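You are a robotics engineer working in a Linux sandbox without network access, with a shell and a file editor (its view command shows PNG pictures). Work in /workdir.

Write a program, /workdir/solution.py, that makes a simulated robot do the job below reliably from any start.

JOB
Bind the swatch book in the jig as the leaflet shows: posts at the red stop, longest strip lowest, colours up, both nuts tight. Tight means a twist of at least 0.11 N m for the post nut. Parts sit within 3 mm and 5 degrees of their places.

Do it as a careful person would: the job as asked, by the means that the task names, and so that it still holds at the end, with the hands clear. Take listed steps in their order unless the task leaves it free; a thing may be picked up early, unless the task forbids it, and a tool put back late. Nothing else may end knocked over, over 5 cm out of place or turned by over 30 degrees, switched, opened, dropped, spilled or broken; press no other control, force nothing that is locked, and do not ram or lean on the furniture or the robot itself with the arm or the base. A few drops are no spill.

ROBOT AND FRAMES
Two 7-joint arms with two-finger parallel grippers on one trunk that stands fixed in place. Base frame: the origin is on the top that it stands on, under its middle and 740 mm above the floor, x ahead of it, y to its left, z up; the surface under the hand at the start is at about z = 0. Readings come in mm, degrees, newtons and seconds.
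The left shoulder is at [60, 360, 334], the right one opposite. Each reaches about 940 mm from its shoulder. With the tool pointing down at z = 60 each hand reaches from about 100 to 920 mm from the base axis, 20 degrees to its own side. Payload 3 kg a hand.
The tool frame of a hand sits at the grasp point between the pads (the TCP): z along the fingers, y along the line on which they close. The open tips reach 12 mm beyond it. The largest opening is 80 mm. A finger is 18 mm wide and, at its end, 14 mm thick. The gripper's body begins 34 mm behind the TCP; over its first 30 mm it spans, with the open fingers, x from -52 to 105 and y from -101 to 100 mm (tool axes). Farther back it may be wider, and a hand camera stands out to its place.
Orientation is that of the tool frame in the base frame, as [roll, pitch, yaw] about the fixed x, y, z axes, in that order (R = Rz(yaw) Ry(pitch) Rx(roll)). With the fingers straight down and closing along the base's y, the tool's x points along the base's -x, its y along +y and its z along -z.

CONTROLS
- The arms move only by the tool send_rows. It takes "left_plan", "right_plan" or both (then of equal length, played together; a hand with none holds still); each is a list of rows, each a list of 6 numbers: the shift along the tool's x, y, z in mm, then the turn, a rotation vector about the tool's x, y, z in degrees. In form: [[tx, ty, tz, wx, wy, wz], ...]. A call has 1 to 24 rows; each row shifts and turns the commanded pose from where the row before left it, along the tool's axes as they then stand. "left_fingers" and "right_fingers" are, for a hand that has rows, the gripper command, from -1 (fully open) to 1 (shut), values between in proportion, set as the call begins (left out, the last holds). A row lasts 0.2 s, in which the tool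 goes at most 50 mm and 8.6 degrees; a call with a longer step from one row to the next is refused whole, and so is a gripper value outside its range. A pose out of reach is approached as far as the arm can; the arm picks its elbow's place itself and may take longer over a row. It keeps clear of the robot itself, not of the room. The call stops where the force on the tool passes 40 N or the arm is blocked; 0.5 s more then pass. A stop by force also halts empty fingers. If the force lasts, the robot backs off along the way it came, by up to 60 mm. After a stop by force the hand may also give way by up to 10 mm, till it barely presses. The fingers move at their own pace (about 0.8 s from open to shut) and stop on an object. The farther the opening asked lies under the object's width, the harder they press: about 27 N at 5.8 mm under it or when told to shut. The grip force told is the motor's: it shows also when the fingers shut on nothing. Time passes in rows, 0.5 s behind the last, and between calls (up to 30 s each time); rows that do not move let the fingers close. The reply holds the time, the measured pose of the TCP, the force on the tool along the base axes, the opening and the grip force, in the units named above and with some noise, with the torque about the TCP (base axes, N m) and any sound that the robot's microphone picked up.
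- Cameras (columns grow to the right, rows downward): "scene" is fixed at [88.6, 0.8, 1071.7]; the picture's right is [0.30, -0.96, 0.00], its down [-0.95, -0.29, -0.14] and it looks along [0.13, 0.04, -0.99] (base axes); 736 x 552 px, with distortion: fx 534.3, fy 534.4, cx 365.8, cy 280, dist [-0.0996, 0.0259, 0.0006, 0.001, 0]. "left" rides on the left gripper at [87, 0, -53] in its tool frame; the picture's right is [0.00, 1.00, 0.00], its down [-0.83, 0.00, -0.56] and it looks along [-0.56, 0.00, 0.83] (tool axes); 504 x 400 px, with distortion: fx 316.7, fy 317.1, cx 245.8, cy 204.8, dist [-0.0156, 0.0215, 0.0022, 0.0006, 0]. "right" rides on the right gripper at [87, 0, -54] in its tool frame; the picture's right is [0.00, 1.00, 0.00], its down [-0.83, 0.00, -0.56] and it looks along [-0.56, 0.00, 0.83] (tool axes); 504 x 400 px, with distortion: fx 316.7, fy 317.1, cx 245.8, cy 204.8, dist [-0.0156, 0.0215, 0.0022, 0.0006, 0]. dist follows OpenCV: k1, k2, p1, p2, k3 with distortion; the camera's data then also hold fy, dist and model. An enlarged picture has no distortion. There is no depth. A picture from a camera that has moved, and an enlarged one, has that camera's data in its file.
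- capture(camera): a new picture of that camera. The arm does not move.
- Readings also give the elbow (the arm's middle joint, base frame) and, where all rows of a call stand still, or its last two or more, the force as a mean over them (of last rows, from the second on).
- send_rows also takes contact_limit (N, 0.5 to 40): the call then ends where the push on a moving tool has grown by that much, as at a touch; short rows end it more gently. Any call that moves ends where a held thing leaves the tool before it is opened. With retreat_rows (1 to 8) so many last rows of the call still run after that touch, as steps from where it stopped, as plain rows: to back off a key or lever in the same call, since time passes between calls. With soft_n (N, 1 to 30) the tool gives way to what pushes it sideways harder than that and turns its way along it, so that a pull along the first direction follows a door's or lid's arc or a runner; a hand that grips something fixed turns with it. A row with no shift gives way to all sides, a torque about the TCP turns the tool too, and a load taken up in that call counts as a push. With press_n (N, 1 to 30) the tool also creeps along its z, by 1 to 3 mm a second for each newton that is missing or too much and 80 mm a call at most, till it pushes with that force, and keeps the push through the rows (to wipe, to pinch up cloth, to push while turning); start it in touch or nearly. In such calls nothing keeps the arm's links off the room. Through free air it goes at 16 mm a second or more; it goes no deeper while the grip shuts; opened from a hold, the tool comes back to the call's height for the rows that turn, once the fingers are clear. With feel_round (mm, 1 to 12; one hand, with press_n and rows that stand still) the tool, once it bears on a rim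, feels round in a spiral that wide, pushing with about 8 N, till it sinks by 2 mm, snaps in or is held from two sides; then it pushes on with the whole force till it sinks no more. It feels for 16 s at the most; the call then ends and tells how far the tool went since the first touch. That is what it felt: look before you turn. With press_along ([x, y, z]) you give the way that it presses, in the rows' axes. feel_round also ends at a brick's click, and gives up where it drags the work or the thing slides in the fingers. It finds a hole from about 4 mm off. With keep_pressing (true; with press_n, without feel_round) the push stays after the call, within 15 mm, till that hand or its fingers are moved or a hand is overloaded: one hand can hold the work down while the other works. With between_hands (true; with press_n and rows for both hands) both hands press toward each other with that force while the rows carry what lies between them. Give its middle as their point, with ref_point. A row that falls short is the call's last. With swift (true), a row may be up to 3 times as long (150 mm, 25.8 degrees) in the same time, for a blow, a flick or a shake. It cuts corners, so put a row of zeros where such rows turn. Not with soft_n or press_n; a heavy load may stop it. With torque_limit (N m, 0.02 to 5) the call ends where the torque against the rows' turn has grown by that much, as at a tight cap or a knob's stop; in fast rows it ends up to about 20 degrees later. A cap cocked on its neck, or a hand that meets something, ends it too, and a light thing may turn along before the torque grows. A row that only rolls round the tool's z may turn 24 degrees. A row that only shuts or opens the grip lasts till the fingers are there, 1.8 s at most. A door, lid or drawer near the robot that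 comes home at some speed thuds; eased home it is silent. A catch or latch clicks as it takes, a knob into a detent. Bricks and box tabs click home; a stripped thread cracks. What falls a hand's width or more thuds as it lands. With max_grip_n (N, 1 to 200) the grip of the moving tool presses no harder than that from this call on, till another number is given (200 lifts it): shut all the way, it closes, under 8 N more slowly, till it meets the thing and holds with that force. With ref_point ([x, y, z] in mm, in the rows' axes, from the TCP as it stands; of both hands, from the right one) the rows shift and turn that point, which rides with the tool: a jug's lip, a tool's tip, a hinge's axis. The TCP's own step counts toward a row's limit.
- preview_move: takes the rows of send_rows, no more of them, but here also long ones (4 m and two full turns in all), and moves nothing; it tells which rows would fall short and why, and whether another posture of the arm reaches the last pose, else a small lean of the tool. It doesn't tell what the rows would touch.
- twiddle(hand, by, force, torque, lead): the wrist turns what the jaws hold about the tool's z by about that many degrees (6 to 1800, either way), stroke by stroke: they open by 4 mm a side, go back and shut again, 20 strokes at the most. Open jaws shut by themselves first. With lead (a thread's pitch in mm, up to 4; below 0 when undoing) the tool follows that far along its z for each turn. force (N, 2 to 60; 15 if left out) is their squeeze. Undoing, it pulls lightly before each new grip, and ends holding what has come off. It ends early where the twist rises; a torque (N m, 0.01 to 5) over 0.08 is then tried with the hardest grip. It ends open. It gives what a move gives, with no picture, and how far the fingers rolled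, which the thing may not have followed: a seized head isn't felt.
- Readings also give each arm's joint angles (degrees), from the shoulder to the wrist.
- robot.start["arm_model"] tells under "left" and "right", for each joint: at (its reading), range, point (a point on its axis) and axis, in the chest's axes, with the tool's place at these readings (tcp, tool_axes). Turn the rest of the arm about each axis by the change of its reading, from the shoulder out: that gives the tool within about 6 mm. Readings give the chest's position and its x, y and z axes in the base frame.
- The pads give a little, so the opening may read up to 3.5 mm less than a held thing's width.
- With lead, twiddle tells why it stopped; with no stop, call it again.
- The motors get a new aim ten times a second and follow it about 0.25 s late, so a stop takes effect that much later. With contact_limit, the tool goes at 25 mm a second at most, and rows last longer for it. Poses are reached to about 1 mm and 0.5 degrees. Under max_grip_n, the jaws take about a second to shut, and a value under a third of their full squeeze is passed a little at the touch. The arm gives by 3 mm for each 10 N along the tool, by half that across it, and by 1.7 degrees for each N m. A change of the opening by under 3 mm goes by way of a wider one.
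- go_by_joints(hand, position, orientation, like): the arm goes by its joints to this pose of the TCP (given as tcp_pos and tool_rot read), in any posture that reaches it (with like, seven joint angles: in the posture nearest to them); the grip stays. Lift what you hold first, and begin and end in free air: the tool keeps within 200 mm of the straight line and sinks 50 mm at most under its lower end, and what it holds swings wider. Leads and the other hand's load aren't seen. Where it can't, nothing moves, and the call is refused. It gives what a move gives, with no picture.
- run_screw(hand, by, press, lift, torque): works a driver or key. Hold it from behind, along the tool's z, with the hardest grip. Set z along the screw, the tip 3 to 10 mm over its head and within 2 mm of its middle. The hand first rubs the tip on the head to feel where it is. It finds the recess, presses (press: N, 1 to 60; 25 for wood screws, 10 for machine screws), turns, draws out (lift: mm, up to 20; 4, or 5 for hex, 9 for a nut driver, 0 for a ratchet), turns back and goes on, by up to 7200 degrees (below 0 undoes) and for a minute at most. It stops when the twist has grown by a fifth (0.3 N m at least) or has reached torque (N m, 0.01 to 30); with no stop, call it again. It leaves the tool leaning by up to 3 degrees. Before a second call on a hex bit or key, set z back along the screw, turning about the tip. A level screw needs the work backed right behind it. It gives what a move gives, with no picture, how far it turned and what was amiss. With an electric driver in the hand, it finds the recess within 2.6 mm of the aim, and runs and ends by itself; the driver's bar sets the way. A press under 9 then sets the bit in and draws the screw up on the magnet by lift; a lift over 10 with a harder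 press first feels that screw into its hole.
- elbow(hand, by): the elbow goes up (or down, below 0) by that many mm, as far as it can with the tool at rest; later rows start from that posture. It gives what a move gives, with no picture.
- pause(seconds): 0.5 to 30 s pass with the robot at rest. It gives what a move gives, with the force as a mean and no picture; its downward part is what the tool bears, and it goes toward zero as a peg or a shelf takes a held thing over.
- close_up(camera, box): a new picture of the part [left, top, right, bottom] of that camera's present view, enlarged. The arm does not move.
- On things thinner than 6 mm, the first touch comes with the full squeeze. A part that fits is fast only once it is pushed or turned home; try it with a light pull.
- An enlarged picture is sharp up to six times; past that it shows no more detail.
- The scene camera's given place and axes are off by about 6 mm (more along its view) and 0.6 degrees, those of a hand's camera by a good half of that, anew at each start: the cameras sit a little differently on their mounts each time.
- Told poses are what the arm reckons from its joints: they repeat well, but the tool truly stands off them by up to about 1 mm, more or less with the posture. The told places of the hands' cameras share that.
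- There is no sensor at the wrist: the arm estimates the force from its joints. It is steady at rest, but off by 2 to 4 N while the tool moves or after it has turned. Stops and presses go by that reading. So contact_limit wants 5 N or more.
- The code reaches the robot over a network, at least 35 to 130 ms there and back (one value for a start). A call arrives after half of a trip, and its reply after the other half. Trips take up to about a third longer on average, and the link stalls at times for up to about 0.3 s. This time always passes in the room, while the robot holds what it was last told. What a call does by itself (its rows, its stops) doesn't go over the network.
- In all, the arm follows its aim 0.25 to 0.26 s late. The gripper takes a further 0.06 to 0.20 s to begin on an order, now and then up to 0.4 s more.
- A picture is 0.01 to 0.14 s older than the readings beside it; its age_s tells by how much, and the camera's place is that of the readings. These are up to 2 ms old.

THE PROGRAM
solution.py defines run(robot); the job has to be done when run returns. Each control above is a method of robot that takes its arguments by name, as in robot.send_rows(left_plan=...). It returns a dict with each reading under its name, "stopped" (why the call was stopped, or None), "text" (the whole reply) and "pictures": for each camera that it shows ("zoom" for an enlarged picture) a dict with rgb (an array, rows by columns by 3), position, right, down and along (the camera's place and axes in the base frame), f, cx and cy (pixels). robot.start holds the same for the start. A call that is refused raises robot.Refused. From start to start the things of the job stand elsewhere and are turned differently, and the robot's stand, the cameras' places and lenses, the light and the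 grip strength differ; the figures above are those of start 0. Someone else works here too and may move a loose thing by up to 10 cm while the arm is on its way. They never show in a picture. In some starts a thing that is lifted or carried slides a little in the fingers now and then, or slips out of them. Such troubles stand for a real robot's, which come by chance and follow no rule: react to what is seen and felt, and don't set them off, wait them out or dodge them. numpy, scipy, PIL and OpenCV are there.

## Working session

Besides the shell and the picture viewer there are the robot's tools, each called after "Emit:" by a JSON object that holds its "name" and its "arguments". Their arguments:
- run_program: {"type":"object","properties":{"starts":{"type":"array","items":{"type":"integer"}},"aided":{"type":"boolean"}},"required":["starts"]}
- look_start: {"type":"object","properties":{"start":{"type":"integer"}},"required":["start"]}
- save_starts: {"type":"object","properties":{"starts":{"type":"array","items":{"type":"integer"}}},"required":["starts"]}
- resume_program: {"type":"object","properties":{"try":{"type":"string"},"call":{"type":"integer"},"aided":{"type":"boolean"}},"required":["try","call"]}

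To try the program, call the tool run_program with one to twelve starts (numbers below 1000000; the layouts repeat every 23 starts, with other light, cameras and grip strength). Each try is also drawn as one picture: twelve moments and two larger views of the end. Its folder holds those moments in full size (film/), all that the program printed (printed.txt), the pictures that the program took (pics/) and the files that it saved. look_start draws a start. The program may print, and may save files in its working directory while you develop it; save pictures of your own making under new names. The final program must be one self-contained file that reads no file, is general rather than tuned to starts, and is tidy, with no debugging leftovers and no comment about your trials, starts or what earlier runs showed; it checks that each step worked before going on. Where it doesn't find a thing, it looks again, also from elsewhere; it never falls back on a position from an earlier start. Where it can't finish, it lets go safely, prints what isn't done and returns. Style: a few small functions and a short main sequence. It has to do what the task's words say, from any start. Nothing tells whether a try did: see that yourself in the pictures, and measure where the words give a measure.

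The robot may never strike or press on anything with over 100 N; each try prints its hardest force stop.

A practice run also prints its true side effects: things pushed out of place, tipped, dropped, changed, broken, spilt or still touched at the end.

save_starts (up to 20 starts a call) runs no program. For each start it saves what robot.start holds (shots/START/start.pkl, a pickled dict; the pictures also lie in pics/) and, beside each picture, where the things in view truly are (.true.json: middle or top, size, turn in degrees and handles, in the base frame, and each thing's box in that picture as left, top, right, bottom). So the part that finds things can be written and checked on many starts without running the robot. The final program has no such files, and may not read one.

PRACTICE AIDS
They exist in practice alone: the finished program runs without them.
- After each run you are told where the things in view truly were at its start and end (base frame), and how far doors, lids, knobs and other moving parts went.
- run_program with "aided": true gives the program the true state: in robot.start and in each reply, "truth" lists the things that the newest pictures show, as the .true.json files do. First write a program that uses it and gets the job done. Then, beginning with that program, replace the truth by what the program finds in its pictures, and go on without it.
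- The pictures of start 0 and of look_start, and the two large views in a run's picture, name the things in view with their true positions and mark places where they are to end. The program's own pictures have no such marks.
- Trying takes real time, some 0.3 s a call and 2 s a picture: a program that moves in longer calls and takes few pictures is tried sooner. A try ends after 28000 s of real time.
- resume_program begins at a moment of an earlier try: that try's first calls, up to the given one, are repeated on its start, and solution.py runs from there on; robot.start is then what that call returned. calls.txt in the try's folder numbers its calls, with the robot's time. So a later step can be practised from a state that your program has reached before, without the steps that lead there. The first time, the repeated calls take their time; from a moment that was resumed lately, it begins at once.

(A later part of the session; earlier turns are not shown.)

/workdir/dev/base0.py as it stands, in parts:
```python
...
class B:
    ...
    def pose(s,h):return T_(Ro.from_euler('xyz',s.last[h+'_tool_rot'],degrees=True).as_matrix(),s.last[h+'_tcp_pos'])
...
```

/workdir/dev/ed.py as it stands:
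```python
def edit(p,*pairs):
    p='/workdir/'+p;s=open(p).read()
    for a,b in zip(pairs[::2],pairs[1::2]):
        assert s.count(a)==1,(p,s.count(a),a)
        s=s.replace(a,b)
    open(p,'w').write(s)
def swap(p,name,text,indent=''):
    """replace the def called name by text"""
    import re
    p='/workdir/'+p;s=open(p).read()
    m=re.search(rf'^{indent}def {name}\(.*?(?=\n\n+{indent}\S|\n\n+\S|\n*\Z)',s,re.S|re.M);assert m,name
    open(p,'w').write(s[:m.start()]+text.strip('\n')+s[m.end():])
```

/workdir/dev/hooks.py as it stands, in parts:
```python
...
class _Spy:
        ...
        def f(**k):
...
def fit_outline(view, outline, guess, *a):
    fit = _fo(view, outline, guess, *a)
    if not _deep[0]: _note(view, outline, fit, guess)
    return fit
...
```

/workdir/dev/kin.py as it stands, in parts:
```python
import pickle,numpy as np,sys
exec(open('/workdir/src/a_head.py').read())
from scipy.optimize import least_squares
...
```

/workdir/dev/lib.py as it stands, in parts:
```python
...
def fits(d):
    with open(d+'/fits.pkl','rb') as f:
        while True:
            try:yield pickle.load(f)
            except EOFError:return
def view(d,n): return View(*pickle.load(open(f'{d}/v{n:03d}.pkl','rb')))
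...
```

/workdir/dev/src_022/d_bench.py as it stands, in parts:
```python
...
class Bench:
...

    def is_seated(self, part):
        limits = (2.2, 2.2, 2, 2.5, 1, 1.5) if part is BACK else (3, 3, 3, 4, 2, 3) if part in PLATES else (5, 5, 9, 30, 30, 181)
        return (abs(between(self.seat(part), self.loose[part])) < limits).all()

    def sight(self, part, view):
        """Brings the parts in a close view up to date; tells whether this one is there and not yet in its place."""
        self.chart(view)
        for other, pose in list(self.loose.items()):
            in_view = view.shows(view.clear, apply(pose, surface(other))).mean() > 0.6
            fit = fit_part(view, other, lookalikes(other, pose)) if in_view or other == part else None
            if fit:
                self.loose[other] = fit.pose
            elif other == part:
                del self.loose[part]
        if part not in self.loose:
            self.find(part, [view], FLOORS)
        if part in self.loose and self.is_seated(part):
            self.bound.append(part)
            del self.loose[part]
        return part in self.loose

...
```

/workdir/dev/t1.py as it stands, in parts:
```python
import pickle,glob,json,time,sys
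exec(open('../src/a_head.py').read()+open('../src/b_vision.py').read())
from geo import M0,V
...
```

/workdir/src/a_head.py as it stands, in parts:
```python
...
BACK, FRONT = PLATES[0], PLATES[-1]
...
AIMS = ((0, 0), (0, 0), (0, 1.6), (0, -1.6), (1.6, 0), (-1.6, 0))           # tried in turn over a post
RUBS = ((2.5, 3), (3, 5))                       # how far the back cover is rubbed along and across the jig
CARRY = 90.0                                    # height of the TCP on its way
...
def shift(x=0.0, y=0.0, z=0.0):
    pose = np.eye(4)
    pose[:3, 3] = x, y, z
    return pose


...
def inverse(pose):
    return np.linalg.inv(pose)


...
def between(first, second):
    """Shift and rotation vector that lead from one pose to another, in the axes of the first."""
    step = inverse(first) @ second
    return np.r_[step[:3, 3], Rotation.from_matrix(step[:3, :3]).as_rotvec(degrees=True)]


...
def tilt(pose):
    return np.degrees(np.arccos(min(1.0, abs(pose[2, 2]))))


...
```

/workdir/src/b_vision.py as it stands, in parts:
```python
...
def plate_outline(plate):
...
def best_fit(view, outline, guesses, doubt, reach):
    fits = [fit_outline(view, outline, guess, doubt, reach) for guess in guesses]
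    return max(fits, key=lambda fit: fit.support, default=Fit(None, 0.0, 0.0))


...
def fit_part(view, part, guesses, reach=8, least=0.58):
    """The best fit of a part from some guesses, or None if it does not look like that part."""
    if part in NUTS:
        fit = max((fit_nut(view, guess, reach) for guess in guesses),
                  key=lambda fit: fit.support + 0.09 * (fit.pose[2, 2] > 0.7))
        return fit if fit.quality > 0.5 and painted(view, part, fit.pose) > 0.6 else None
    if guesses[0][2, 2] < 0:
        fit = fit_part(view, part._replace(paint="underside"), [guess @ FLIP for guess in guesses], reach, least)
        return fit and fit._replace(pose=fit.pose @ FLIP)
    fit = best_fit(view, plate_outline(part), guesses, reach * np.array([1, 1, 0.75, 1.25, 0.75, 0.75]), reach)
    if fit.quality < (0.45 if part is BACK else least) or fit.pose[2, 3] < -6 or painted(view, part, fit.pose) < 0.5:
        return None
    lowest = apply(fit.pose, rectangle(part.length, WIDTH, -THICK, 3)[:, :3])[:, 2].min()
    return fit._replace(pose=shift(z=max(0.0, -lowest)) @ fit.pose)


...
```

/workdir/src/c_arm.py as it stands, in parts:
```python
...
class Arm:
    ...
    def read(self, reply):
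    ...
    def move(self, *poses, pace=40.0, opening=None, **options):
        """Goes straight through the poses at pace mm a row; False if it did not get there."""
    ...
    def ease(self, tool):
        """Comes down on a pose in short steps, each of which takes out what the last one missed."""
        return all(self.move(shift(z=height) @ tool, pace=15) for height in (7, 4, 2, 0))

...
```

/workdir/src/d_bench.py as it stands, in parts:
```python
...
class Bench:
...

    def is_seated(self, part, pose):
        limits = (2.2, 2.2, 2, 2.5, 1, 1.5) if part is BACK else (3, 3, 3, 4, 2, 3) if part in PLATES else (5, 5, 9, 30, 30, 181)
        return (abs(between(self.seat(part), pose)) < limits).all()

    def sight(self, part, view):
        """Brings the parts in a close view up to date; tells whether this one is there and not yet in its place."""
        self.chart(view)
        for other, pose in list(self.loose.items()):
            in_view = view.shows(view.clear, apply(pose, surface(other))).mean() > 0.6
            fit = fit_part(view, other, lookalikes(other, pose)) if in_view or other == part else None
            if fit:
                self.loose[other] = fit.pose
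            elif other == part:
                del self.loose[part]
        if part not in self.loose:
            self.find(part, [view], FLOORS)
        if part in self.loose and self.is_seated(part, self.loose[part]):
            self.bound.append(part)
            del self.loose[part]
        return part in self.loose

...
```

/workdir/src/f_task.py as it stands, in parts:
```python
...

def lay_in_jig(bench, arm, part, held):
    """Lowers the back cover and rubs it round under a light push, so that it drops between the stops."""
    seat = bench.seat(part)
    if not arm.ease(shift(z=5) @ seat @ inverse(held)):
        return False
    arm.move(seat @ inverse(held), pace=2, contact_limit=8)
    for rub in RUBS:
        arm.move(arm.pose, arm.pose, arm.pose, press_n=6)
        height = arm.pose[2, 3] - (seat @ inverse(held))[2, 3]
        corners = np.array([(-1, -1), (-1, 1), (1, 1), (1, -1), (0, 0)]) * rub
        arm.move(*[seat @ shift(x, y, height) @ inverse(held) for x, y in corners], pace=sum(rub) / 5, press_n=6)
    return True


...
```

```bash
cd /workdir && cat > /tmp/e.py <<'E'
exec(open('/workdir/dev/ed.py').read())
edit('src/a_head.py','''RUBS = ((2.5, 3), (3, 5))                       #''','''RUB = (2.5, 3.0)                                #''')
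swap('src/f_task.py','lay_in_jig','''
def lay_in_jig(bench, arm, part, held):
    """Lowers the back cover and rubs it round under a light push, so that it drops between the stops."""
    seat = bench.seat(part)
    if not arm.ease(shift(z=5) @ seat @ inverse(held)):
        return False
    arm.move(seat @ inverse(held), pace=2, contact_limit=8)
    arm.move(arm.pose, arm.pose, arm.pose, press_n=6)
    height = arm.pose[2, 3] - (seat @ inverse(held))[2, 3]
    corners = np.array([(-1, -1), (-1, 1), (1, 1), (1, -1), (0, 0)]) * RUB
    arm.move(*[seat @ shift(x, y, height) @ inverse(held) for x, y in corners], pace=0.85, press_n=6)
    return True
''')
E
python /tmp/e.py; cat > dev/t20.py <<'E'
exec(open('/workdir/dev/lib.py').read())
import re
cases=[]
for d in ('030_start17','031_start17','032_start17'):
    d='/workdir/runs/'+d
    ok=['35.0]' in l for l in open(d+'/printed.txt') if '[([' in l]
    F=[f for f in fits(d) if f[1].startswith('run back')]
    cases+=[(d,f[0],f[4],o) for f,o in zip(F,ok+[True])]
for d in sorted(glob.glob('/workdir/runs/01[58]_start*')+glob.glob('/workdir/runs/02[0-2]_start*')):
    F=list(fits(d))
    cases+=[(d,f[0],f[4],None) for f in F if f[1].startswith('sight back') and abs(f[4][0,3]-270)<5 and abs(f[4][2,3]-19)<.7 and tilt(f[4])<.01]
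for d,n,g,ok in cases:
    try:v=view(d,n)
    except Exception as e: continue
    o=plate_outline(BACK)
    a=fit_outline(v,o,g,8*np.array([1,1,.75,1.25,.75,.75]),8)
    b=fit_outline(v,o,g,3*np.array([1,1,.75,1.25,.75,.75]),3)
    c=fit_outline(v,o,g,(1,1,.5,.3,.2,.4),2)
    print(d[-11:],n,ok,*['| %s q%.2f s%.2f'%(between(g,f.pose),f.quality,f.support) for f in (a,b,c)])
E
python dev/t20.py
```

```text
030_start17 13 False | [-1.1  1.7  2.6  3.5 -0.  -0.5] q0.80 s1.30 | [-0.8  1.6  2.3  3.5 -0.  -0.5] q0.78 s1.26 | [ 0.4  0.5  0.2  0.  -0.   0.3] q0.26 s-0.29
030_start17 39 False | [-0.4  2.2  1.8  3.3 -0.2  0.7] q0.75 s1.17 | [-0.3  2.   1.5  3.1 -0.3  0.8] q0.74 s1.16 | [ 0.2 -0.3  0.2 -0.  -0.  -0.2] q0.48 s0.39
030_start17 62 False | [-0.1 -2.2  2.8 -0.9  1.2  0.8] q0.65 s0.87 | [-0.1 -2.2  2.5 -1.6  1.3  0.5] q0.52 s0.50 | [ 0.1 -0.   0.  -0.   0.   0.1] q0.35 s-0.00
030_start17 86 True | [ 1.  -1.   0.4 -0.7 -0.2 -0.3] q0.71 s1.07 | [ 1.  -1.   0.4 -0.7 -0.2 -0.3] q0.71 s1.07 | [ 1.  -1.1  0.4 -0.1 -0.1 -0.3] q0.68 s0.97
030_start17 109 True | [ 0.8 -0.   0.  -1.1 -0.2  0.1] q0.74 s1.13 | [ 0.8 -0.   0.  -1.1 -0.2  0.1] q0.73 s1.10 | [ 0.8  0.   0.3 -0.1 -0.  -0. ] q0.68 s0.99
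030_start17 134 True | [ 1.1  0.7  0.1 -0.9 -0.2 -0.3] q0.73 s1.13 | [ 1.1  0.7  0.1 -0.9 -0.2 -0.3] q0.73 s1.13 | [ 1.   0.6  0.1 -0.1 -0.1 -0.3] q0.65 s0.89
030_start17 157 True | [-0.3 -0.3  0.1 -0.9 -0.3 -0.1] q0.71 s1.05 | [-0.3 -0.3  0.1 -0.9 -0.3 -0.1] q0.70 s1.02 | [-0.2 -0.3  0.2 -0.1 -0.  -0.3] q0.56 s0.63
030_start17 181 True | [-0.3 -0.4  0.  -0.9 -0.4 -0.2] q0.70 s1.02 | [-0.3 -0.4  0.1 -0.9 -0.4 -0.2] q0.70 s1.02 | [-0.3 -0.3  0.4 -0.1 -0.1 -0.4] q0.66 s0.94
030_start17 204 False | [ 0.6  2.5  1.7  3.1 -0.3  0. ] q0.70 s1.02 | [ 0.6  2.3  1.5  3.  -0.4  0.1] q0.70 s1.02 | [ 0.5  0.6  0.2 -0.  -0.1 -0. ] q0.45 s0.28
030_start17 227 False | [ 0.2  3.   2.   3.3 -0.2  1.1] q0.78 s1.25 | [ 0.2  1.9  1.8 -1.6  0.  -0.4] q0.51 s0.49 | [ 0.6  0.2  0.2 -0.1 -0.  -0.1] q0.45 s0.28
030_start17 250 False | [-2.3 -2.2  2.7 -0.9  1.3  0.8] q0.72 s1.08 | [-1.7 -1.3 -0.3 -2.8 -0.  -1.6] q0.51 s0.48 | [-1.1  0.2  0.   0.  -0.   0. ] q0.27 s-0.23
030_start17 276 False | [-2.1 -2.   4.1 -5.7  1.6 -1.3] q0.58 s0.68 | [-2.  -2.2  2.  -1.4  0.8  0.7] q0.60 s0.71 | [-1.8  0.2 -0.2 -0.   0.  -0. ] q0.38 s0.08
030_start17 299 False | [ 0.5  1.8  2.   3.2 -0.2  0.6] q0.74 s1.14 | [ 0.5  1.6  1.6  3.1 -0.3  0.6] q0.68 s0.97 | [ 0.5  1.  -0.1  0.1  0.   0.1] q0.56 s0.58
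030_start17 323 True | [ 0.9 -0.9  0.6 -0.5  0.1 -0.5] q0.69 s1.00 | [ 0.8 -0.9  0.6 -0.5  0.  -0.5] q0.69 s1.00 | [ 0.9 -1.   0.4 -0.1 -0.  -0.4] q0.63 s0.84
031_start17 15 True | [ 0.1  0.3  0.5 -0.6 -0.3 -0.3] q0.65 s0.88 | [ 0.1  0.3  0.4 -0.6 -0.3 -0.3] q0.67 s0.95 | [ 0.6  0.3  0.2 -0.1 -0.1 -0.3] q0.63 s0.84
031_start17 40 False | [-0.2 -2.3  3.7 -7.   1.7 -1.8] q0.59 s0.71 | [-0.1 -1.7  1.4 -2.4  0.8 -0.1] q0.48 s0.39 | [-0.1  0.3  0.  -0.  -0.   0. ] q0.39 s0.12
031_start17 67 True | [ 0.8  0.5  0.1 -0.9  0.  -0.5] q0.69 s1.01 | [ 0.8  0.5  0.1 -0.9 -0.  -0.4] q0.68 s0.97 | [ 0.7  0.4  0.2 -0.1 -0.1 -0.3] q0.64 s0.87
031_start17 92 False | [-0.2 -1.7  4.2 -6.3  1.9 -2. ] q0.58 s0.70 | [-0.  -1.5  1.8 -2.2  0.7 -0.1] q0.54 s0.56 | [ 0.   0.1  0.1 -0.  -0.  -0. ] q0.37 s0.07
031_start17 116 True | [ 1.1 -0.7  0.4 -0.5 -0.1 -0.4] q0.73 s1.12 | [ 1.1 -0.7  0.3 -0.6 -0.1 -0.4] q0.72 s1.09 | [ 1.  -0.8  0.3 -0.1 -0.1 -0.4] q0.70 s1.04
031_start17 149 True | [-0.6 -0.4  2.9 -6.7  1.2 -1.6] q0.42 s0.21 | [-0.4  0.   0.5 -0.4 -0.1 -0.4] q0.66 s0.92 | [-0.3 -0.2  0.2 -0.1 -0.1 -0.4] q0.57 s0.66
032_start17 17 True | [-1.   0.3  1.  -0.4 -0.5 -0.3] q0.80 s1.33 | [-0.7  0.3  0.8 -0.4 -0.5 -0.3] q0.81 s1.34 | [ 0.4  0.2  0.2  0.  -0.1 -0.3] q0.65 s0.91
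032_start17 46 False | [ 0.1 -3.   3.3 -4.1  1.7 -0.2] q0.64 s0.85 | [ 0.6 -0.7  0.3 -0.   1.  -1.8] q0.52 s0.49 | [ 0.1  0.   0.  -0.  -0.  -0. ] q0.36 s0.02
032_start17 73 True | [ 0.6 -0.5  0.1 -1.  -0.2 -0.3] q0.76 s1.21 | [ 0.6 -0.5  0.1 -1.  -0.2 -0.3] q0.74 s1.15 | [ 0.6 -0.5  0.3 -0.1 -0.1 -0.3] q0.67 s0.96
032_start17 100 False | [-2.4 -2.5  3.2 -6.5  1.3 -1.3] q0.61 s0.76 | [-2.1 -1.5  0.6 -2.5  0.1 -0.6] q0.57 s0.64 | [-2.1  0.4 -0.1  0.  -0.  -0. ] q0.32 s-0.09
032_start17 129 True | [ 0.8 -1.6  2.  -4.9  1.  -1.6] q0.61 s0.78 | [ 1.1 -1.   0.3 -0.7  0.  -0.6] q0.69 s1.01 | [ 1.1 -1.   0.3 -0.1 -0.  -0.3] q0.65 s0.87
032_start17 156 False | [ 0.2  1.6  2.   3.3 -0.3  1.1] q0.71 s1.04 | [ 0.3  1.1  1.4  3.  -0.3  1.1] q0.67 s0.94 | [ 0.3  0.7 -0.   0.   0.   0.2] q0.50 s0.43
032_start17 183 False | [ 0.7  3.   1.8  3.4 -0.3  0.4] q0.76 s1.20 | [ 0.8  2.8  1.5  3.2 -0.4  0.5] q0.75 s1.17 | [ 0.8  0.7  0.2 -0.1 -0.1 -0. ] q0.43 s0.20
032_start17 210 True | [ 0.2 -0.3  2.5 -5.   1.  -1.6] q0.59 s0.69 | [ 0.4 -0.   0.3 -1.2 -0.  -0.1] q0.73 s1.10 | [ 0.4 -0.3  0.3 -0.1  0.   0. ] q0.62 s0.80
032_start17 239 True | [ 0.2 -0.7  0.2 -0.4 -0.  -0.4] q0.75 s1.16 | [ 0.2 -0.7  0.2 -0.4 -0.  -0.4] q0.73 s1.12 | [ 0.2 -0.7  0.2 -0.1 -0.  -0.3] q0.69 s1.01
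032_start17 266 True | [ 0.4 -0.6  0.1 -0.8 -0.1 -0.3] q0.73 s1.10 | [ 0.4 -0.6  0.2 -0.8 -0.1 -0.3] q0.72 s1.08 | [ 0.4 -0.6  0.3 -0.1 -0.1 -0.3] q0.68 s0.99
/015_start0 35 None | [-0.5  0.4  1.1 -0.3  0.   0.2] q0.67 s0.93 | [-0.5  0.2  0.8 -0.6 -0.   0.3] q0.65 s0.87 | [-0.4 -0.1  0.4 -0.1  0.   0.2] q0.65 s0.91
/015_start2 49 None | [-0.1  0.1  1.2  0.1 -0.3  0.1] q0.72 s1.07 | [ 0.   0.1  1.1  0.1 -0.3  0.1] q0.72 s1.08 | [ 0.8  0.1  0.4  0.  -0.1  0.1] q0.70 s1.03
/015_start3 43 None | [ 0.7  0.9  0.8  0.8 -0.9 -0.6] q0.83 s1.40 | [ 0.7  0.9  0.8  0.9 -0.8 -0.5] q0.83 s1.40 | [ 0.8  1.   0.5  0.1 -0.1  0.1] q0.65 s0.90
/015_start4 43 None | [ 0.9  0.2  0.2 -0.3 -0.6  0.1] q0.83 s1.39 | [ 0.9  0.2  0.1 -0.3 -0.6  0.1] q0.82 s1.36 | [ 1.5  0.1  0.2 -0.1 -0.2  0.1] q0.83 s1.42
/015_start6 46 None | [-0.6 -0.4  0.9 -0.4  0.   0.4] q0.59 s0.71 | [-0.6 -0.5  0.8 -0.4  0.   0.4] q0.56 s0.62 | [-0.5 -0.7  0.5 -0.1  0.   0.4] q0.58 s0.70
/015_start6 117 None | [ 1.7  0.1  1.8  0.4 -0.8  0.1] q0.54 s0.56 | [-0.4  0.1  1.6 -0.  -0.2  0.1] q0.66 s0.90 | [ 0.9  0.1  0.5  0.  -0.1  0. ] q0.60 s0.75
/015_start8 42 None | [ 0.3 -0.2  1.4  0.  -0.3 -0.2] q0.78 s1.26 | [ 0.3 -0.1  1.4  0.1 -0.3 -0.2] q0.75 s1.18 | [ 0.6  0.5  0.4  0.1 -0.1 -0. ] q0.62 s0.79
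/018_start2 60 None | [ 0.1 -0.6  1.   0.5 -0.3 -0.2] q0.65 s0.87 | [ 0.2 -0.6  0.7  0.  -0.5 -0.1] q0.62 s0.80 | [ 1.  -0.5  0.3 -0.  -0.1 -0.2] q0.53 s0.54
/018_start3 45 None | [ 0.2 -0.7  1.7  0.6 -0.   0. ] q0.79 s1.28 | [ 0.2 -0.4  1.1  0.9 -0.3 -0.2] q0.84 s1.44 | [ 0.4  0.1  0.4  0.2  0.  -0. ] q0.68 s0.96
/018_start4 45 None | [-0.4  0.3  0.7 -0.1 -1.   0.1] q0.81 s1.37 | [-0.1  0.3  0.6 -0.2 -0.9  0.1] q0.80 s1.34 | [ 0.6  0.3  0.2 -0.1 -0.1  0. ] q0.71 s1.07
/018_start6 66 None | [-0.5 -0.3  1.  -0.3 -0.1  0.1] q0.65 s0.88 | [-0.5 -0.4  0.9 -0.4 -0.1  0.1] q0.63 s0.82 | [-0.4 -0.7  0.4 -0.1 -0.   0.1] q0.60 s0.74
/018_start7 49 None | [ 0.6  0.1  0.8  0.4 -0.8 -1. ] q0.66 s0.90 | [ 0.6 -0.3  1.2  0.6 -0.5 -0.7] q0.64 s0.83 | [ 0.9  0.1  0.3  0.1  0.  -0.2] q0.59 s0.70
/018_start8 42 None | [ 0.4 -0.3  0.9  0.7 -0.5 -0.3] q0.73 s1.10 | [ 0.4 -0.3  1.   0.6 -0.3 -0.2] q0.77 s1.21 | [0.6 0.1 0.4 0.2 0.  0. ] q0.66 s0.92
/020_start1 37 None | [ 0.2 -0.5  0.6 -0.5 -0.1  0.1] q0.82 s1.37 | [ 0.2 -0.5  0.5 -0.5 -0.2  0.1] q0.81 s1.34 | [ 0.3 -0.6  0.5 -0.1 -0.   0. ] q0.78 s1.28
020_start10 37 None | [ 0.7 -0.9  0.9 -0.4 -0.4 -0.3] q0.74 s1.14 | [ 0.7 -0.7  0.6 -0.3 -0.5 -0.4] q0.74 s1.16 | [ 0.6 -0.4  0.2  0.1 -0.  -0. ] q0.77 s1.24
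020_start11 38 None | [ 0.3  0.5  0.5  1.3 -1.  -0.7] q0.76 s1.19 | [ 0.3  0.4  0.6  1.3 -0.8 -0.5] q0.77 s1.23 | [ 0.4  0.5  0.4  0.2 -0.  -0. ] q0.60 s0.74
/020_start3 46 None | [ 0.8 -0.   0.9  0.8 -0.7 -0.7] q0.78 s1.27 | [ 0.8  0.   0.8  1.  -0.7 -0.7] q0.83 s1.41 | [ 1.   0.3  0.4  0.2 -0.  -0.2] q0.62 s0.81
/020_start5 37 None | [ 0.5 -0.4  0.6 -1.  -0.   0.2] q0.73 s1.11 | [ 0.5 -0.5  0.6 -1.  -0.1  0.2] q0.73 s1.11 | [ 0.6 -0.6  0.5 -0.3  0.1  0.1] q0.64 s0.85
/020_start8 44 None | [ 0.7 -0.3  1.8 -0.1 -0.1 -0.3] q0.74 s1.16 | [ 0.7 -0.1  1.4  0.1 -0.1 -0.3] q0.74 s1.14 | [ 1.   0.5  0.4  0.1 -0.  -0.2] q0.58 s0.66
021_start11 38 None | [ 0.5  0.8  0.4  1.3 -0.7 -0.3] q0.79 s1.30 | [ 0.5  0.7  0.4  1.2 -0.7 -0.3] q0.80 s1.34 | [ 0.6  0.8  0.4  0.1 -0.   0. ] q0.64 s0.86
/021_start2 46 None | [-0.  -0.3  1.3  0.8  0.2  0. ] q0.81 s1.32 | [-0.  -0.2  1.3  0.9  0.2  0. ] q0.80 s1.31 | [ 0.   0.4  0.4  0.2  0.  -0.2] q0.75 s1.17
021_start23 36 None | [ 0.4 -0.6  1.  -0.4 -0.2  0.1] q0.71 s1.08 | [ 0.4 -0.6  0.9 -0.4 -0.2  0.1] q0.73 s1.11 | [ 0.4 -0.7  0.8 -0.1 -0.1  0.1] q0.71 s1.09
021_start29 95 None | [-3.2 -1.2  3.  -0.3  0.9  0.4] q0.83 s1.39 | [-2.6 -1.2  2.5 -0.3  1.3  0.5] q0.83 s1.42 | [-2.3 -0.8 -0.  -0.1 -0.   0.2] q0.72 s1.11
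021_start29 133 None | [ 0.7  0.6  0.6  1.1 -0.4 -0.2] q0.77 s1.24 | [ 0.7  0.6  0.6  1.1 -0.4 -0.2] q0.78 s1.27 | [ 0.8  0.8  0.5  0.2 -0.  -0. ] q0.63 s0.83
/021_start4 45 None | [ 2.3 -0.2  4.5 -0.2  3.2 -0.7] q0.51 s0.46 | [-0.6 -0.9  0.6 -0.5 -0.7 -0.1] q0.74 s1.14 | [ 0.3 -0.9  0.2 -0.  -0.  -0. ] q0.70 s1.05
/021_start7 44 None | [ 1.1 -0.2  0.9  0.9 -0.6 -0.7] q0.74 s1.14 | [ 1.1 -0.2  0.9  0.8 -0.6 -0.6] q0.76 s1.19 | [ 1.2  0.2  0.3  0.2  0.  -0.2] q0.65 s0.89
022_start12 45 None | [ 2.9  1.2  2.8  4.6 -0.4  0.1] q0.80 s1.32 | [ 2.8  0.6  2.5  5.9 -0.6 -0.1] q0.57 s0.64 | [ 0.8 -0.2  0.1  0.   0.1 -0.2] q0.40 s0.13
022_start12 70 None | [ 2.9  1.1  2.6  4.4 -0.4 -0. ] q0.82 s1.39 | [ 2.9  1.   2.6  4.4 -0.5 -0.1] q0.78 s1.26 | [ 1.1 -0.3 -0.   0.   0.1 -0.2] q0.34 s-0.03
022_start12 95 None | [ 0.6  2.   2.   5.  -0.2 -0.2] q0.74 s1.14 | [ 0.6  2.   2.   4.9 -0.2 -0.2] q0.76 s1.21 | [ 0.7 -0.1  0.2 -0.  -0.1  0.2] q0.46 s0.32
022_start12 120 None | [ 0.7  2.1  2.1  4.8 -0.2 -0.2] q0.77 s1.23 | [ 0.7  2.1  2.1  4.8 -0.3 -0.2] q0.75 s1.16 | [ 0.7  0.1  0.2 -0.  -0.1  0.3] q0.48 s0.39
022_start12 147 None | [ 0.7  1.4  2.2  4.8 -0.2 -0.3] q0.75 s1.17 | [ 0.7  1.5  2.1  4.7 -0.1 -0.3] q0.74 s1.15 | [ 0.9 -0.   0.3  0.  -0.1  0.1] q0.58 s0.68
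022_start12 172 None | [ 0.6  2.1  2.2  5.  -0.2 -0.2] q0.81 s1.36 | [ 0.6  2.1  2.2  4.9 -0.2 -0.2] q0.79 s1.29 | [ 0.6 -0.2  0.4 -0.  -0.1  0.2] q0.49 s0.41
022_start12 197 None | [ 0.3  1.8  2.2  4.9 -0.3 -0.4] q0.81 s1.36 | [ 0.3  1.8  2.2  4.9 -0.3 -0.4] q0.80 s1.33 | [ 0.6  0.5  0.2 -0.  -0.  -0.1] q0.57 s0.65
022_start12 235 None | [-0.1  1.4  2.1  4.7 -0.4 -0.3] q0.80 s1.31 | [-0.1  1.4  2.   4.7 -0.3 -0.3] q0.76 s1.20 | [ 0.1 -0.1  0.1 -0.  -0.1  0.2] q0.46 s0.33
022_start12 260 None | [ 0.1  1.9  1.9  4.7 -0.3  0. ] q0.82 s1.36 | [-0.   0.8  2.4  5.1 -0.9 -0.5] q0.57 s0.64 | [ 0.   0.6  0.3  0.  -0.   0.1] q0.53 s0.52
022_start12 285 None | [ 0.2  1.9  2.2  4.6 -0.4 -0.6] q0.69 s0.99 | [ 0.2  1.5  2.5  4.6 -0.7 -0.9] q0.55 s0.59 | [ 0.3  0.5  0.2  0.  -0.   0.1] q0.46 s0.30
022_start12 310 None | [-0.1  3.4  1.9  4.7 -0.4 -0.7] q0.79 s1.30 | [-0.2 -0.2  1.3  2.1 -0.2  1.3] q0.45 s0.28 | [-0.3 -0.8 -0.1 -0.  -0.   0.2] q0.35 s-0.03
022_start12 369 None | [ 2.   0.7  3.1  0.6 -1.7 -0.2] q0.60 s0.71 | [ 1.3  0.7  2.5  0.5 -1.7 -0.2] q0.59 s0.71 | [ 0.5  0.2 -0.2  0.1 -0.2 -0.3] q0.42 s0.22
022_start12 395 None | [ 3.7  2.5  6.1 -1.  -2.8  1.2] q0.43 s0.23 | [ 0.7  1.   0.1 -0.4 -0.2 -0.6] q0.34 s-0.04 | [ 0.4 -0.2 -0.1 -0.1 -0.1  0.2] q0.23 s-0.36
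022_start12 421 None | [-0.7 -1.4  2.3  3.4  0.1  0.7] q0.81 s1.34 | [-0.2 -1.4  1.9  3.3  0.1  0.6] q0.83 s1.40 | [ 0.3 -1.3  0.1  0.  -0.   0.4] q0.34 s-0.05
022_start13 37 None | [ 0.3 -0.3  1.2  0.7  0.3  0.1] q0.71 s1.05 | [ 0.4 -0.1  0.9  0.9  0.2  0. ] q0.70 s1.01 | [ 0.4  0.4  0.4  0.2  0.  -0.2] q0.63 s0.84
022_start14 47 None | [ 0.3 -0.9  1.5 -0.  -0.1 -0.2] q0.70 s1.01 | [ 0.3 -0.9  1.4  0.1 -0.1 -0.2] q0.71 s1.05 | [ 0.5 -0.3  0.5  0.1 -0.1 -0.2] q0.65 s0.89
022_start15 67 None | [ 0.3  0.9  0.8  1.1 -0.4 -0.3] q0.73 s1.12 | [ 0.3  0.9  0.8  1.  -0.3 -0.2] q0.75 s1.18 | [0.3 1.1 0.5 0.2 0.  0. ] q0.66 s0.91
022_start16 49 None | [-0.9  0.2  1.3  0.3 -0.9  0.1] q0.63 s0.81 | [-0.7  0.2  1.1  0.3 -0.9  0.1] q0.63 s0.83 | [ 1.1  0.2  0.5  0.  -0.2  0.1] q0.61 s0.76
022_start17 45 None | [-0.7 -0.5  0.8 -0.5 -0.5  0.3] q0.77 s1.22 | [-0.5 -0.5  0.6 -0.5 -0.5  0.3] q0.79 s1.27 | [ 0.5 -0.5  0.2 -0.1 -0.1  0.3] q0.71 s1.08
```

```bash
cd /workdir && cat > /tmp/e.py <<'E'
exec(open('/workdir/dev/ed.py').read())
edit('src/b_vision.py','''    fit = best_fit(view, plate_outline(part), guesses, reach * np.array([1, 1, 0.75, 1.25, 0.75, 0.75]), reach)
''','''    fit = max((best_fit(view, plate_outline(part), guesses, span * np.array([1, 1, 0.75, 1.25, 0.75, 0.75]), span)
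               for span in ((reach, 3) if part is BACK else [reach])), key=lambda fit: fit.support)
''')
edit('src/d_bench.py',
'''    def is_seated(self, part, pose):''','''    def is_seated(self, part):''',
'''abs(between(self.seat(part), pose)) < limits''','''abs(between(self.seat(part), self.loose[part])) < limits''',
'''self.is_seated(part, self.loose[part]):''','''self.is_seated(part):''')
E
python /tmp/e.py; dev/mkd.sh
```

```text
(no output)
```

Emit:
{"name": "run_program", "arguments": {"starts": [35,38,39,40,18,19]}}

```text
start 35: the program ran to its end; ended at 1277 s after 531 calls; force stops 1, the hardest at 40 N; side effects: none; picture: runs/033_start35/film.png
truly, at the start (base frame, mm): back cover middle [440.0, 411.0, 19.0], turned 88.0 degrees; colour strip middle [272.0, -102.0, 13.0], turned 2.0 degrees; colour strip middle [354.0, 686.0, 9.0], turned -13.0 degrees; colour strip middle [270.0, 525.0, 14.0], turned 0.0 degrees; colour strip middle [270.0, 600.0, 14.0], turned 0.0 degrees; colour strip middle [270.0, 75.0, 14.0], turned 0.0 degrees; colour strip middle [267.0, 2.0, 14.0], turned -1.0 degrees; colour strip middle [303.0, 457.0, 13.0], turned 2.0 degrees; front cover middle [218.0, 157.0, 9.0], turned -8.0 degrees; post nut middle [386.0, 196.0, 12.0], turned 48.0 degrees; post nut middle [393.0, 124.0, 12.0], turned -91.0 degrees; green ink can middle [635.0, -30.0, 46.0], turned -87.0 degrees; leaflet middle [604.0, 300.0, 133.0], turned -90.0 degrees; orange ink can middle [645.0, -165.0, 46.0], turned -80.0 degrees
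truly, at the end (base frame, mm): back cover middle [270.0, 300.0, 35.0], turned -90.0 degrees; colour strip middle [270.0, 305.0, 22.0], turned -89.0 degrees; colour strip middle [270.0, 311.0, 24.0], turned -89.0 degrees; colour strip middle [269.0, 316.0, 27.0], turned -89.0 degrees; colour strip middle [271.0, 322.0, 30.0], turned -89.0 degrees; colour strip middle [270.0, 327.0, 33.0], turned -89.0 degrees; colour strip middle [270.0, 333.0, 36.0], turned -89.0 degrees; colour strip middle [269.0, 338.0, 39.0], turned -89.0 degrees; front cover middle [269.0, 344.0, 42.0], turned -89.0 degrees; post nut middle [270.0, 320.0, 55.0], turned 15.0 degrees; post nut middle [269.0, 372.0, 55.0], turned -30.0 degrees; rubber wheel middle [403.0, -691.0, 22.0], turned -90.0 degrees; brush wheel middle [403.0, -611.0, 22.0], turned -90.0 degrees
The swatch book is bound.

start 38: the program ran to its end; ended at 1339 s after 665 calls; force stops 6, the hardest at 40 N; side effects: none; picture: runs/033_start38/film.png
truly, at the start (base frame, mm): back cover middle [396.0, 497.0, 25.0], turned 143.0 degrees; colour strip middle [265.0, -15.0, 10.0], turned -13.0 degrees; colour strip middle [182.0, 771.0, 8.0], turned -4.0 degrees; colour strip middle [268.0, 622.0, 14.0], turned -1.0 degrees; colour strip middle [267.0, 698.0, 14.0], turned -1.0 degrees; colour strip middle [270.0, 174.0, 14.0], turned -2.0 degrees; colour strip middle [270.0, 100.0, 14.0], turned 0.0 degrees; colour strip middle [260.0, 554.0, 14.0], turned 0.0 degrees; front cover middle [168.0, 264.0, 2.0], turned -10.0 degrees; post nut middle [459.0, 136.0, 12.0], turned -70.0 degrees; post nut middle [521.0, 122.0, 12.0], turned -31.0 degrees; green ink can middle [635.0, 70.0,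 46.0], turned -87.0 degrees; orange ink can middle [645.0, -65.0, 46.0], turned -80.0 degrees; leaflet middle [604.0, 400.0, 133.0], turned -90.0 degrees; keeper bar middle [335.0, -110.0, 15.0], turned 0.0 degrees
truly, at the end (base frame, mm): back cover middle [270.0, 400.0, 35.0], turned -90.0 degrees; colour strip middle [270.0, 405.0, 22.0], turned -90.0 degrees; colour strip middle [270.0, 410.0, 24.0], turned -90.0 degrees; colour strip middle [269.0, 415.0, 27.0], turned -90.0 degrees; colour strip middle [270.0, 422.0, 30.0], turned -90.0 degrees; colour strip middle [269.0, 426.0, 33.0], turned -90.0 degrees; colour strip middle [269.0, 433.0, 36.0], turned -91.0 degrees; colour strip middle [270.0, 438.0, 39.0], turned -91.0 degrees; front cover middle [269.0, 443.0, 42.0], turned -90.0 degrees; post nut middle [270.0, 472.0, 55.0], turned 155.0 degrees; post nut middle [521.0, 122.0, 12.0], turned -31.0 degrees; rubber wheel middle [403.0, -591.0, 22.0], turned -90.0 degrees; brush wheel middle [403.0, -511.0, 22.0], turned -90.0 degrees
Stopped at: second nut (I could not bring it to its place). Not done: second nut, tightening the nuts.

start 39: the program ran to its end; ended at 1187 s after 500 calls; force stops 0; side effects: none; picture: runs/033_start39/film.png
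truly, at the start (base frame, mm): back cover middle [376.0, 401.0, 27.0], turned 109.0 degrees; colour strip middle [339.0, -99.0, 10.0], turned 8.0 degrees; colour strip middle [234.0, 706.0, 12.0], turned -3.0 degrees; colour strip middle [270.0, 525.0, 14.0], turned 0.0 degrees; colour strip middle [263.0, 634.0, 14.0], turned -1.0 degrees; colour strip middle [270.0, 75.0, 14.0], turned 0.0 degrees; colour strip middle [264.0, -8.0, 14.0], turned 2.0 degrees; colour strip middle [270.0, 450.0, 14.0], turned 0.0 degrees; front cover middle [162.0, 180.0, 2.0], turned 5.0 degrees; post nut middle [452.0, 247.0, 12.0], turned -113.0 degrees; post nut middle [420.0, 124.0, 12.0], turned -117.0 degrees; green ink can middle [635.0, -30.0, 46.0], turned -87.0 degrees; leaflet middle [601.0, 315.0, 133.0], turned -92.0 degrees; orange ink can middle [645.0, -165.0, 46.0], turned -80.0 degrees
truly, at the end (base frame, mm): back cover middle [270.0, 299.0, 35.0], turned -90.0 degrees; colour strip middle [270.0, 304.0, 22.0], turned -89.0 degrees; colour strip middle [269.0, 310.0, 24.0], turned -90.0 degrees; colour strip middle [269.0, 315.0, 27.0], turned -90.0 degrees; colour strip middle [269.0, 321.0, 30.0], turned -90.0 degrees; colour strip middle [269.0, 326.0, 33.0], turned -90.0 degrees; colour strip middle [270.0, 332.0, 36.0], turned -90.0 degrees; colour strip middle [270.0, 337.0, 39.0], turned -89.0 degrees; front cover middle [270.0, 343.0, 42.0], turned -89.0 degrees; post nut middle [270.0, 371.0, 55.0], turned 71.0 degrees; post nut middle [270.0, 319.0, 55.0], turned -22.0 degrees; rubber wheel middle [403.0, -691.0, 22.0], turned -90.0 degrees; brush wheel middle [403.0, -611.0, 22.0], turned -90.0 degrees
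The swatch book is bound.

start 40: the program ran to its end; ended at 1242 s after 548 calls; force stops 0; side effects: none; picture: runs/033_start40/film.png
truly, at the start (base frame, mm): back cover middle [395.0, 445.0, 28.0], turned 173.0 degrees; colour strip middle [316.0, -9.0, 11.0], turned -8.0 degrees; colour strip middle [279.0, 789.0, 14.0], turned -2.0 degrees; colour strip middle [270.0, 625.0, 14.0], turned 0.0 degrees; colour strip middle [270.0, 700.0, 14.0], turned 0.0 degrees; colour strip middle [270.0, 175.0, 14.0], turned 0.0 degrees; colour strip middle [267.0, 93.0, 14.0], turned -3.0 degrees; colour strip middle [270.0, 550.0, 14.0], turned 0.0 degrees; front cover middle [303.0, 245.0, 13.0], turned -2.0 degrees; post nut middle [419.0, 260.0, 12.0], turned -77.0 degrees; post nut middle [378.0, 174.0, 12.0], turned 174.0 degrees; leaflet middle [604.0, 400.0, 133.0], turned -90.0 degrees; green ink can middle [635.0, 70.0, 46.0], turned -87.0 degrees; orange ink can middle [645.0, -65.0, 46.0], turned -80.0 degrees; keeper bar middle [335.0, -110.0, 15.0], turned 0.0 degrees; thumb nut middle [400.0, -190.0, 13.0], turned 180.0 degrees
truly, at the end (base frame, mm): back cover middle [270.0, 400.0, 35.0], turned -90.0 degrees; colour strip middle [270.0, 406.0, 21.0], turned -90.0 degrees; colour strip middle [270.0, 412.0, 24.0], turned -90.0 degrees; colour strip middle [270.0, 417.0, 27.0], turned -90.0 degrees; colour strip middle [270.0, 423.0, 30.0], turned -90.0 degrees; colour strip middle [270.0, 428.0, 33.0], turned -90.0 degrees; colour strip middle [270.0, 433.0, 36.0], turned -90.0 degrees; colour strip middle [269.0, 439.0, 39.0], turned -90.0 degrees; front cover middle [269.0, 445.0, 42.0], turned -90.0 degrees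; post nut middle [270.0, 472.0, 55.0], turned 111.0 degrees; post nut middle [270.0, 420.0, 55.0], turned 152.0 degrees; rubber wheel middle [403.0, -591.0, 22.0], turned -90.0 degrees; brush wheel middle [403.0, -511.0, 22.0], turned -90.0 degrees
The swatch book is bound.

start 18: the program ran to its end; ended at 1299 s after 563 calls; force stops 1, the hardest at 40 N; side effects: none; picture: runs/033_start18/film.png
truly, at the start (base frame, mm): back cover middle [398.0, 421.0, 26.0], turned -121.0 degrees; colour strip middle [367.0, -84.0, 8.0], turned 12.0 degrees; colour strip middle [274.0, 686.0, 14.0], turned 4.0 degrees; colour strip middle [270.0, 525.0, 14.0], turned 0.0 degrees; colour strip middle [270.0, 600.0, 14.0], turned 0.0 degrees; colour strip middle [270.0, 75.0, 14.0], turned 0.0 degrees; colour strip middle [270.0, 0.0, 14.0], turned 0.0 degrees; colour strip middle [257.0, 456.0, 14.0], turned -2.0 degrees; front cover middle [270.0, 150.0, 14.0], turned 0.0 degrees; post nut middle [442.0, 284.0, 12.0], turned 41.0 degrees; post nut middle [438.0, 119.0, 12.0], turned -58.0 degrees; green ink can middle [635.0, -30.0, 46.0], turned -87.0 degrees; leaflet middle [608.0, 286.0, 133.0], turned -91.0 degrees; orange ink can middle [645.0, -165.0, 46.0], turned -80.0 degrees; keeper bar middle [335.0, -210.0, 15.0], turned 0.0 degrees
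truly, at the end (base frame, mm): back cover middle [270.0, 300.0, 35.0], turned -90.0 degrees; colour strip middle [270.0, 305.0, 21.0], turned -90.0 degrees; colour strip middle [269.0, 311.0, 24.0], turned -90.0 degrees; colour strip middle [270.0, 316.0, 27.0], turned -90.0 degrees; colour strip middle [269.0, 322.0, 30.0], turned -90.0 degrees; colour strip middle [270.0, 327.0, 33.0], turned -90.0 degrees; colour strip middle [269.0, 333.0, 36.0], turned -90.0 degrees; colour strip middle [269.0, 338.0, 39.0], turned -90.0 degrees; front cover middle [269.0, 344.0, 42.0], turned -90.0 degrees; post nut middle [270.0, 320.0, 55.0], turned 157.0 degrees; post nut middle [270.0, 372.0, 55.0], turned 63.0 degrees; rubber wheel middle [403.0, -691.0, 22.0], turned -90.0 degrees; brush wheel middle [403.0, -611.0, 22.0], turned -90.0 degrees
The swatch book is bound.

start 19: the program ran to its end; ended at 1119 s after 521 calls; force stops 2, the hardest at 40 N; side effects: none; picture: runs/033_start19/film.png
truly, at the start (base frame, mm): back cover middle [366.0, 123.0, 26.0], turned -122.0 degrees; colour strip middle [259.0, -406.0, 12.0], turned 6.0 degrees; colour strip middle [277.0, 403.0, 13.0], turned 3.0 degrees; colour strip middle [270.0, 225.0, 14.0], turned 0.0 degrees; colour strip middle [265.0, 300.0, 14.0], turned -2.0 degrees; colour strip middle [270.0, -225.0, 14.0], turned 0.0 degrees; colour strip middle [265.0, -319.0, 14.0], turned 3.0 degrees; colour strip middle [270.0, 150.0, 14.0], turned 0.0 degrees; front cover middle [150.0, -146.0, 2.0], turned -4.0 degrees; post nut middle [441.0, -316.0, 12.0], turned 115.0 degrees; post nut middle [384.0, -188.0, 12.0], turned -64.0 degrees; leaflet middle [563.0, 46.0, 133.0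], turned -95.0 degrees; green ink can middle [635.0, -330.0, 46.0], turned -87.0 degrees; orange ink can middle [645.0, -465.0, 46.0], turned -80.0 degrees
truly, at the end (base frame, mm): back cover middle [270.0, -1.0, 35.0], turned -90.0 degrees; colour strip middle [270.0, 5.0, 22.0], turned -90.0 degrees; colour strip middle [269.0, 10.0, 24.0], turned -90.0 degrees; colour strip middle [270.0, 15.0, 27.0], turned -90.0 degrees; colour strip middle [270.0, 22.0, 30.0], turned -89.0 degrees; colour strip middle [270.0, 27.0, 33.0], turned -90.0 degrees; colour strip middle [270.0, 32.0, 36.0], turned -90.0 degrees; colour strip middle [270.0, 38.0, 39.0], turned -90.0 degrees; front cover middle [270.0, 43.0, 42.0], turned -90.0 degrees; post nut middle [270.0, 19.0, 55.0], turned 177.0 degrees; post nut middle [270.0, 71.0, 55.0], turned -24.0 degrees; plastic ball middle [197.0, -667.0, 16.0], turned -90.0 degrees; steel ball middle [197.0, -625.0, 16.0], turned -90.0 degrees; glass ball middle [197.0, -583.0, 16.0], turned -90.0 degrees; thumb nut middle [400.0, -658.0, 13.0], turned 180.0 degrees; thumb nut middle [400.0, -590.0, 13.0], turned 180.0 degrees
The swatch book is bound.
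```

```bash
cd /workdir; cp -r src dev/src_033; python dev/sm.py 033_start{35,38,39,40,18,19}
```

```text
033_start35 | bac@0:l0 pur@48:l0!,l0!,lay_flat90,l0!,STOP101,l0 blu@123:l0 tea@159:l-1 gre@184:l-1 yel@212:l-1 ora@237:l0!,l0 red@286:l0 fro@321:l-1 fir@352:l0,T2162 sec@435:l0,T2172,T22,T2 | end 531 62.97
033_start38 | bac@0:lay_flat29,l0,setdown35,l0 pur@70:lay_flat88,l0!,l0 blu@123:l0 tea@157:l-1 gre@190:l0 yel@224:l1 ora@269:l0 red@307:l-1 fro@335:make_room335,make_room354,make_room368,make_room382,make_room398,make_room412,make_room426,l-1,setdown456,l-1 fir@495:l0,T2163 sec@580:l0!,l0!,l0!,l0!,l0!,STOP618,l0!,STOP621,l0!,l0!,STOP630,l0!,STOP633.. | end 665 109.2
033_start39 | bac@0:l0 pur@52:l0 blu@87:lay_flat103,l0!,l0 tea@136:make_room138,l1 gre@165:l1 yel@204:l-1 ora@229:l0 red@268:l-1 fro@293:l-1 fir@320:l0,T2178 sec@405:l0,T2172,T2,T9 | end 500 64.12
033_start40 | bac@0:l0 pur@49:l0,STOP74,LOST74,l1 blu@101:l0 tea@149:l-1 gre@174:l-1 yel@234:l-1 ora@272:l1,STOP289,LOST290,l0 red@325:l-1 fro@352:l0 fir@391:l-1,T2162 sec@464:l-1,T2163,T2,T2 | end 548 63.51
033_start18 | bac@0:l0 pur@48:l0 blu@86:l0 tea@121:l1 gre@168:l-1 yel@194:STOP211,l0 ora@233:l0,LOST256,setdown260,l1,LOST276,setdown280,l1 red@307:l1,LOST323,setdown327,l1 fro@354:l-1 fir@385:l0,T2177 sec@468:l0,T2198,T2,T2 | end 563 62.54
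033_start19 | bac@0:r0 pur@39:lay_flat56,r1!,r1!,r1!,r1!,r1!,r1!,r1,setdown133,r0 blu@172:l1!,STOP204,l1!,l1 tea@233:l-1 gre@264:l-1,setdown280,STOP295,l0 yel@311:l0 ora@351:r1 red@392:r0 fro@417:r-1 fir@451:r0,T2162 sec@481:r0,T2162,T2,T1 | end 521 73.06
```

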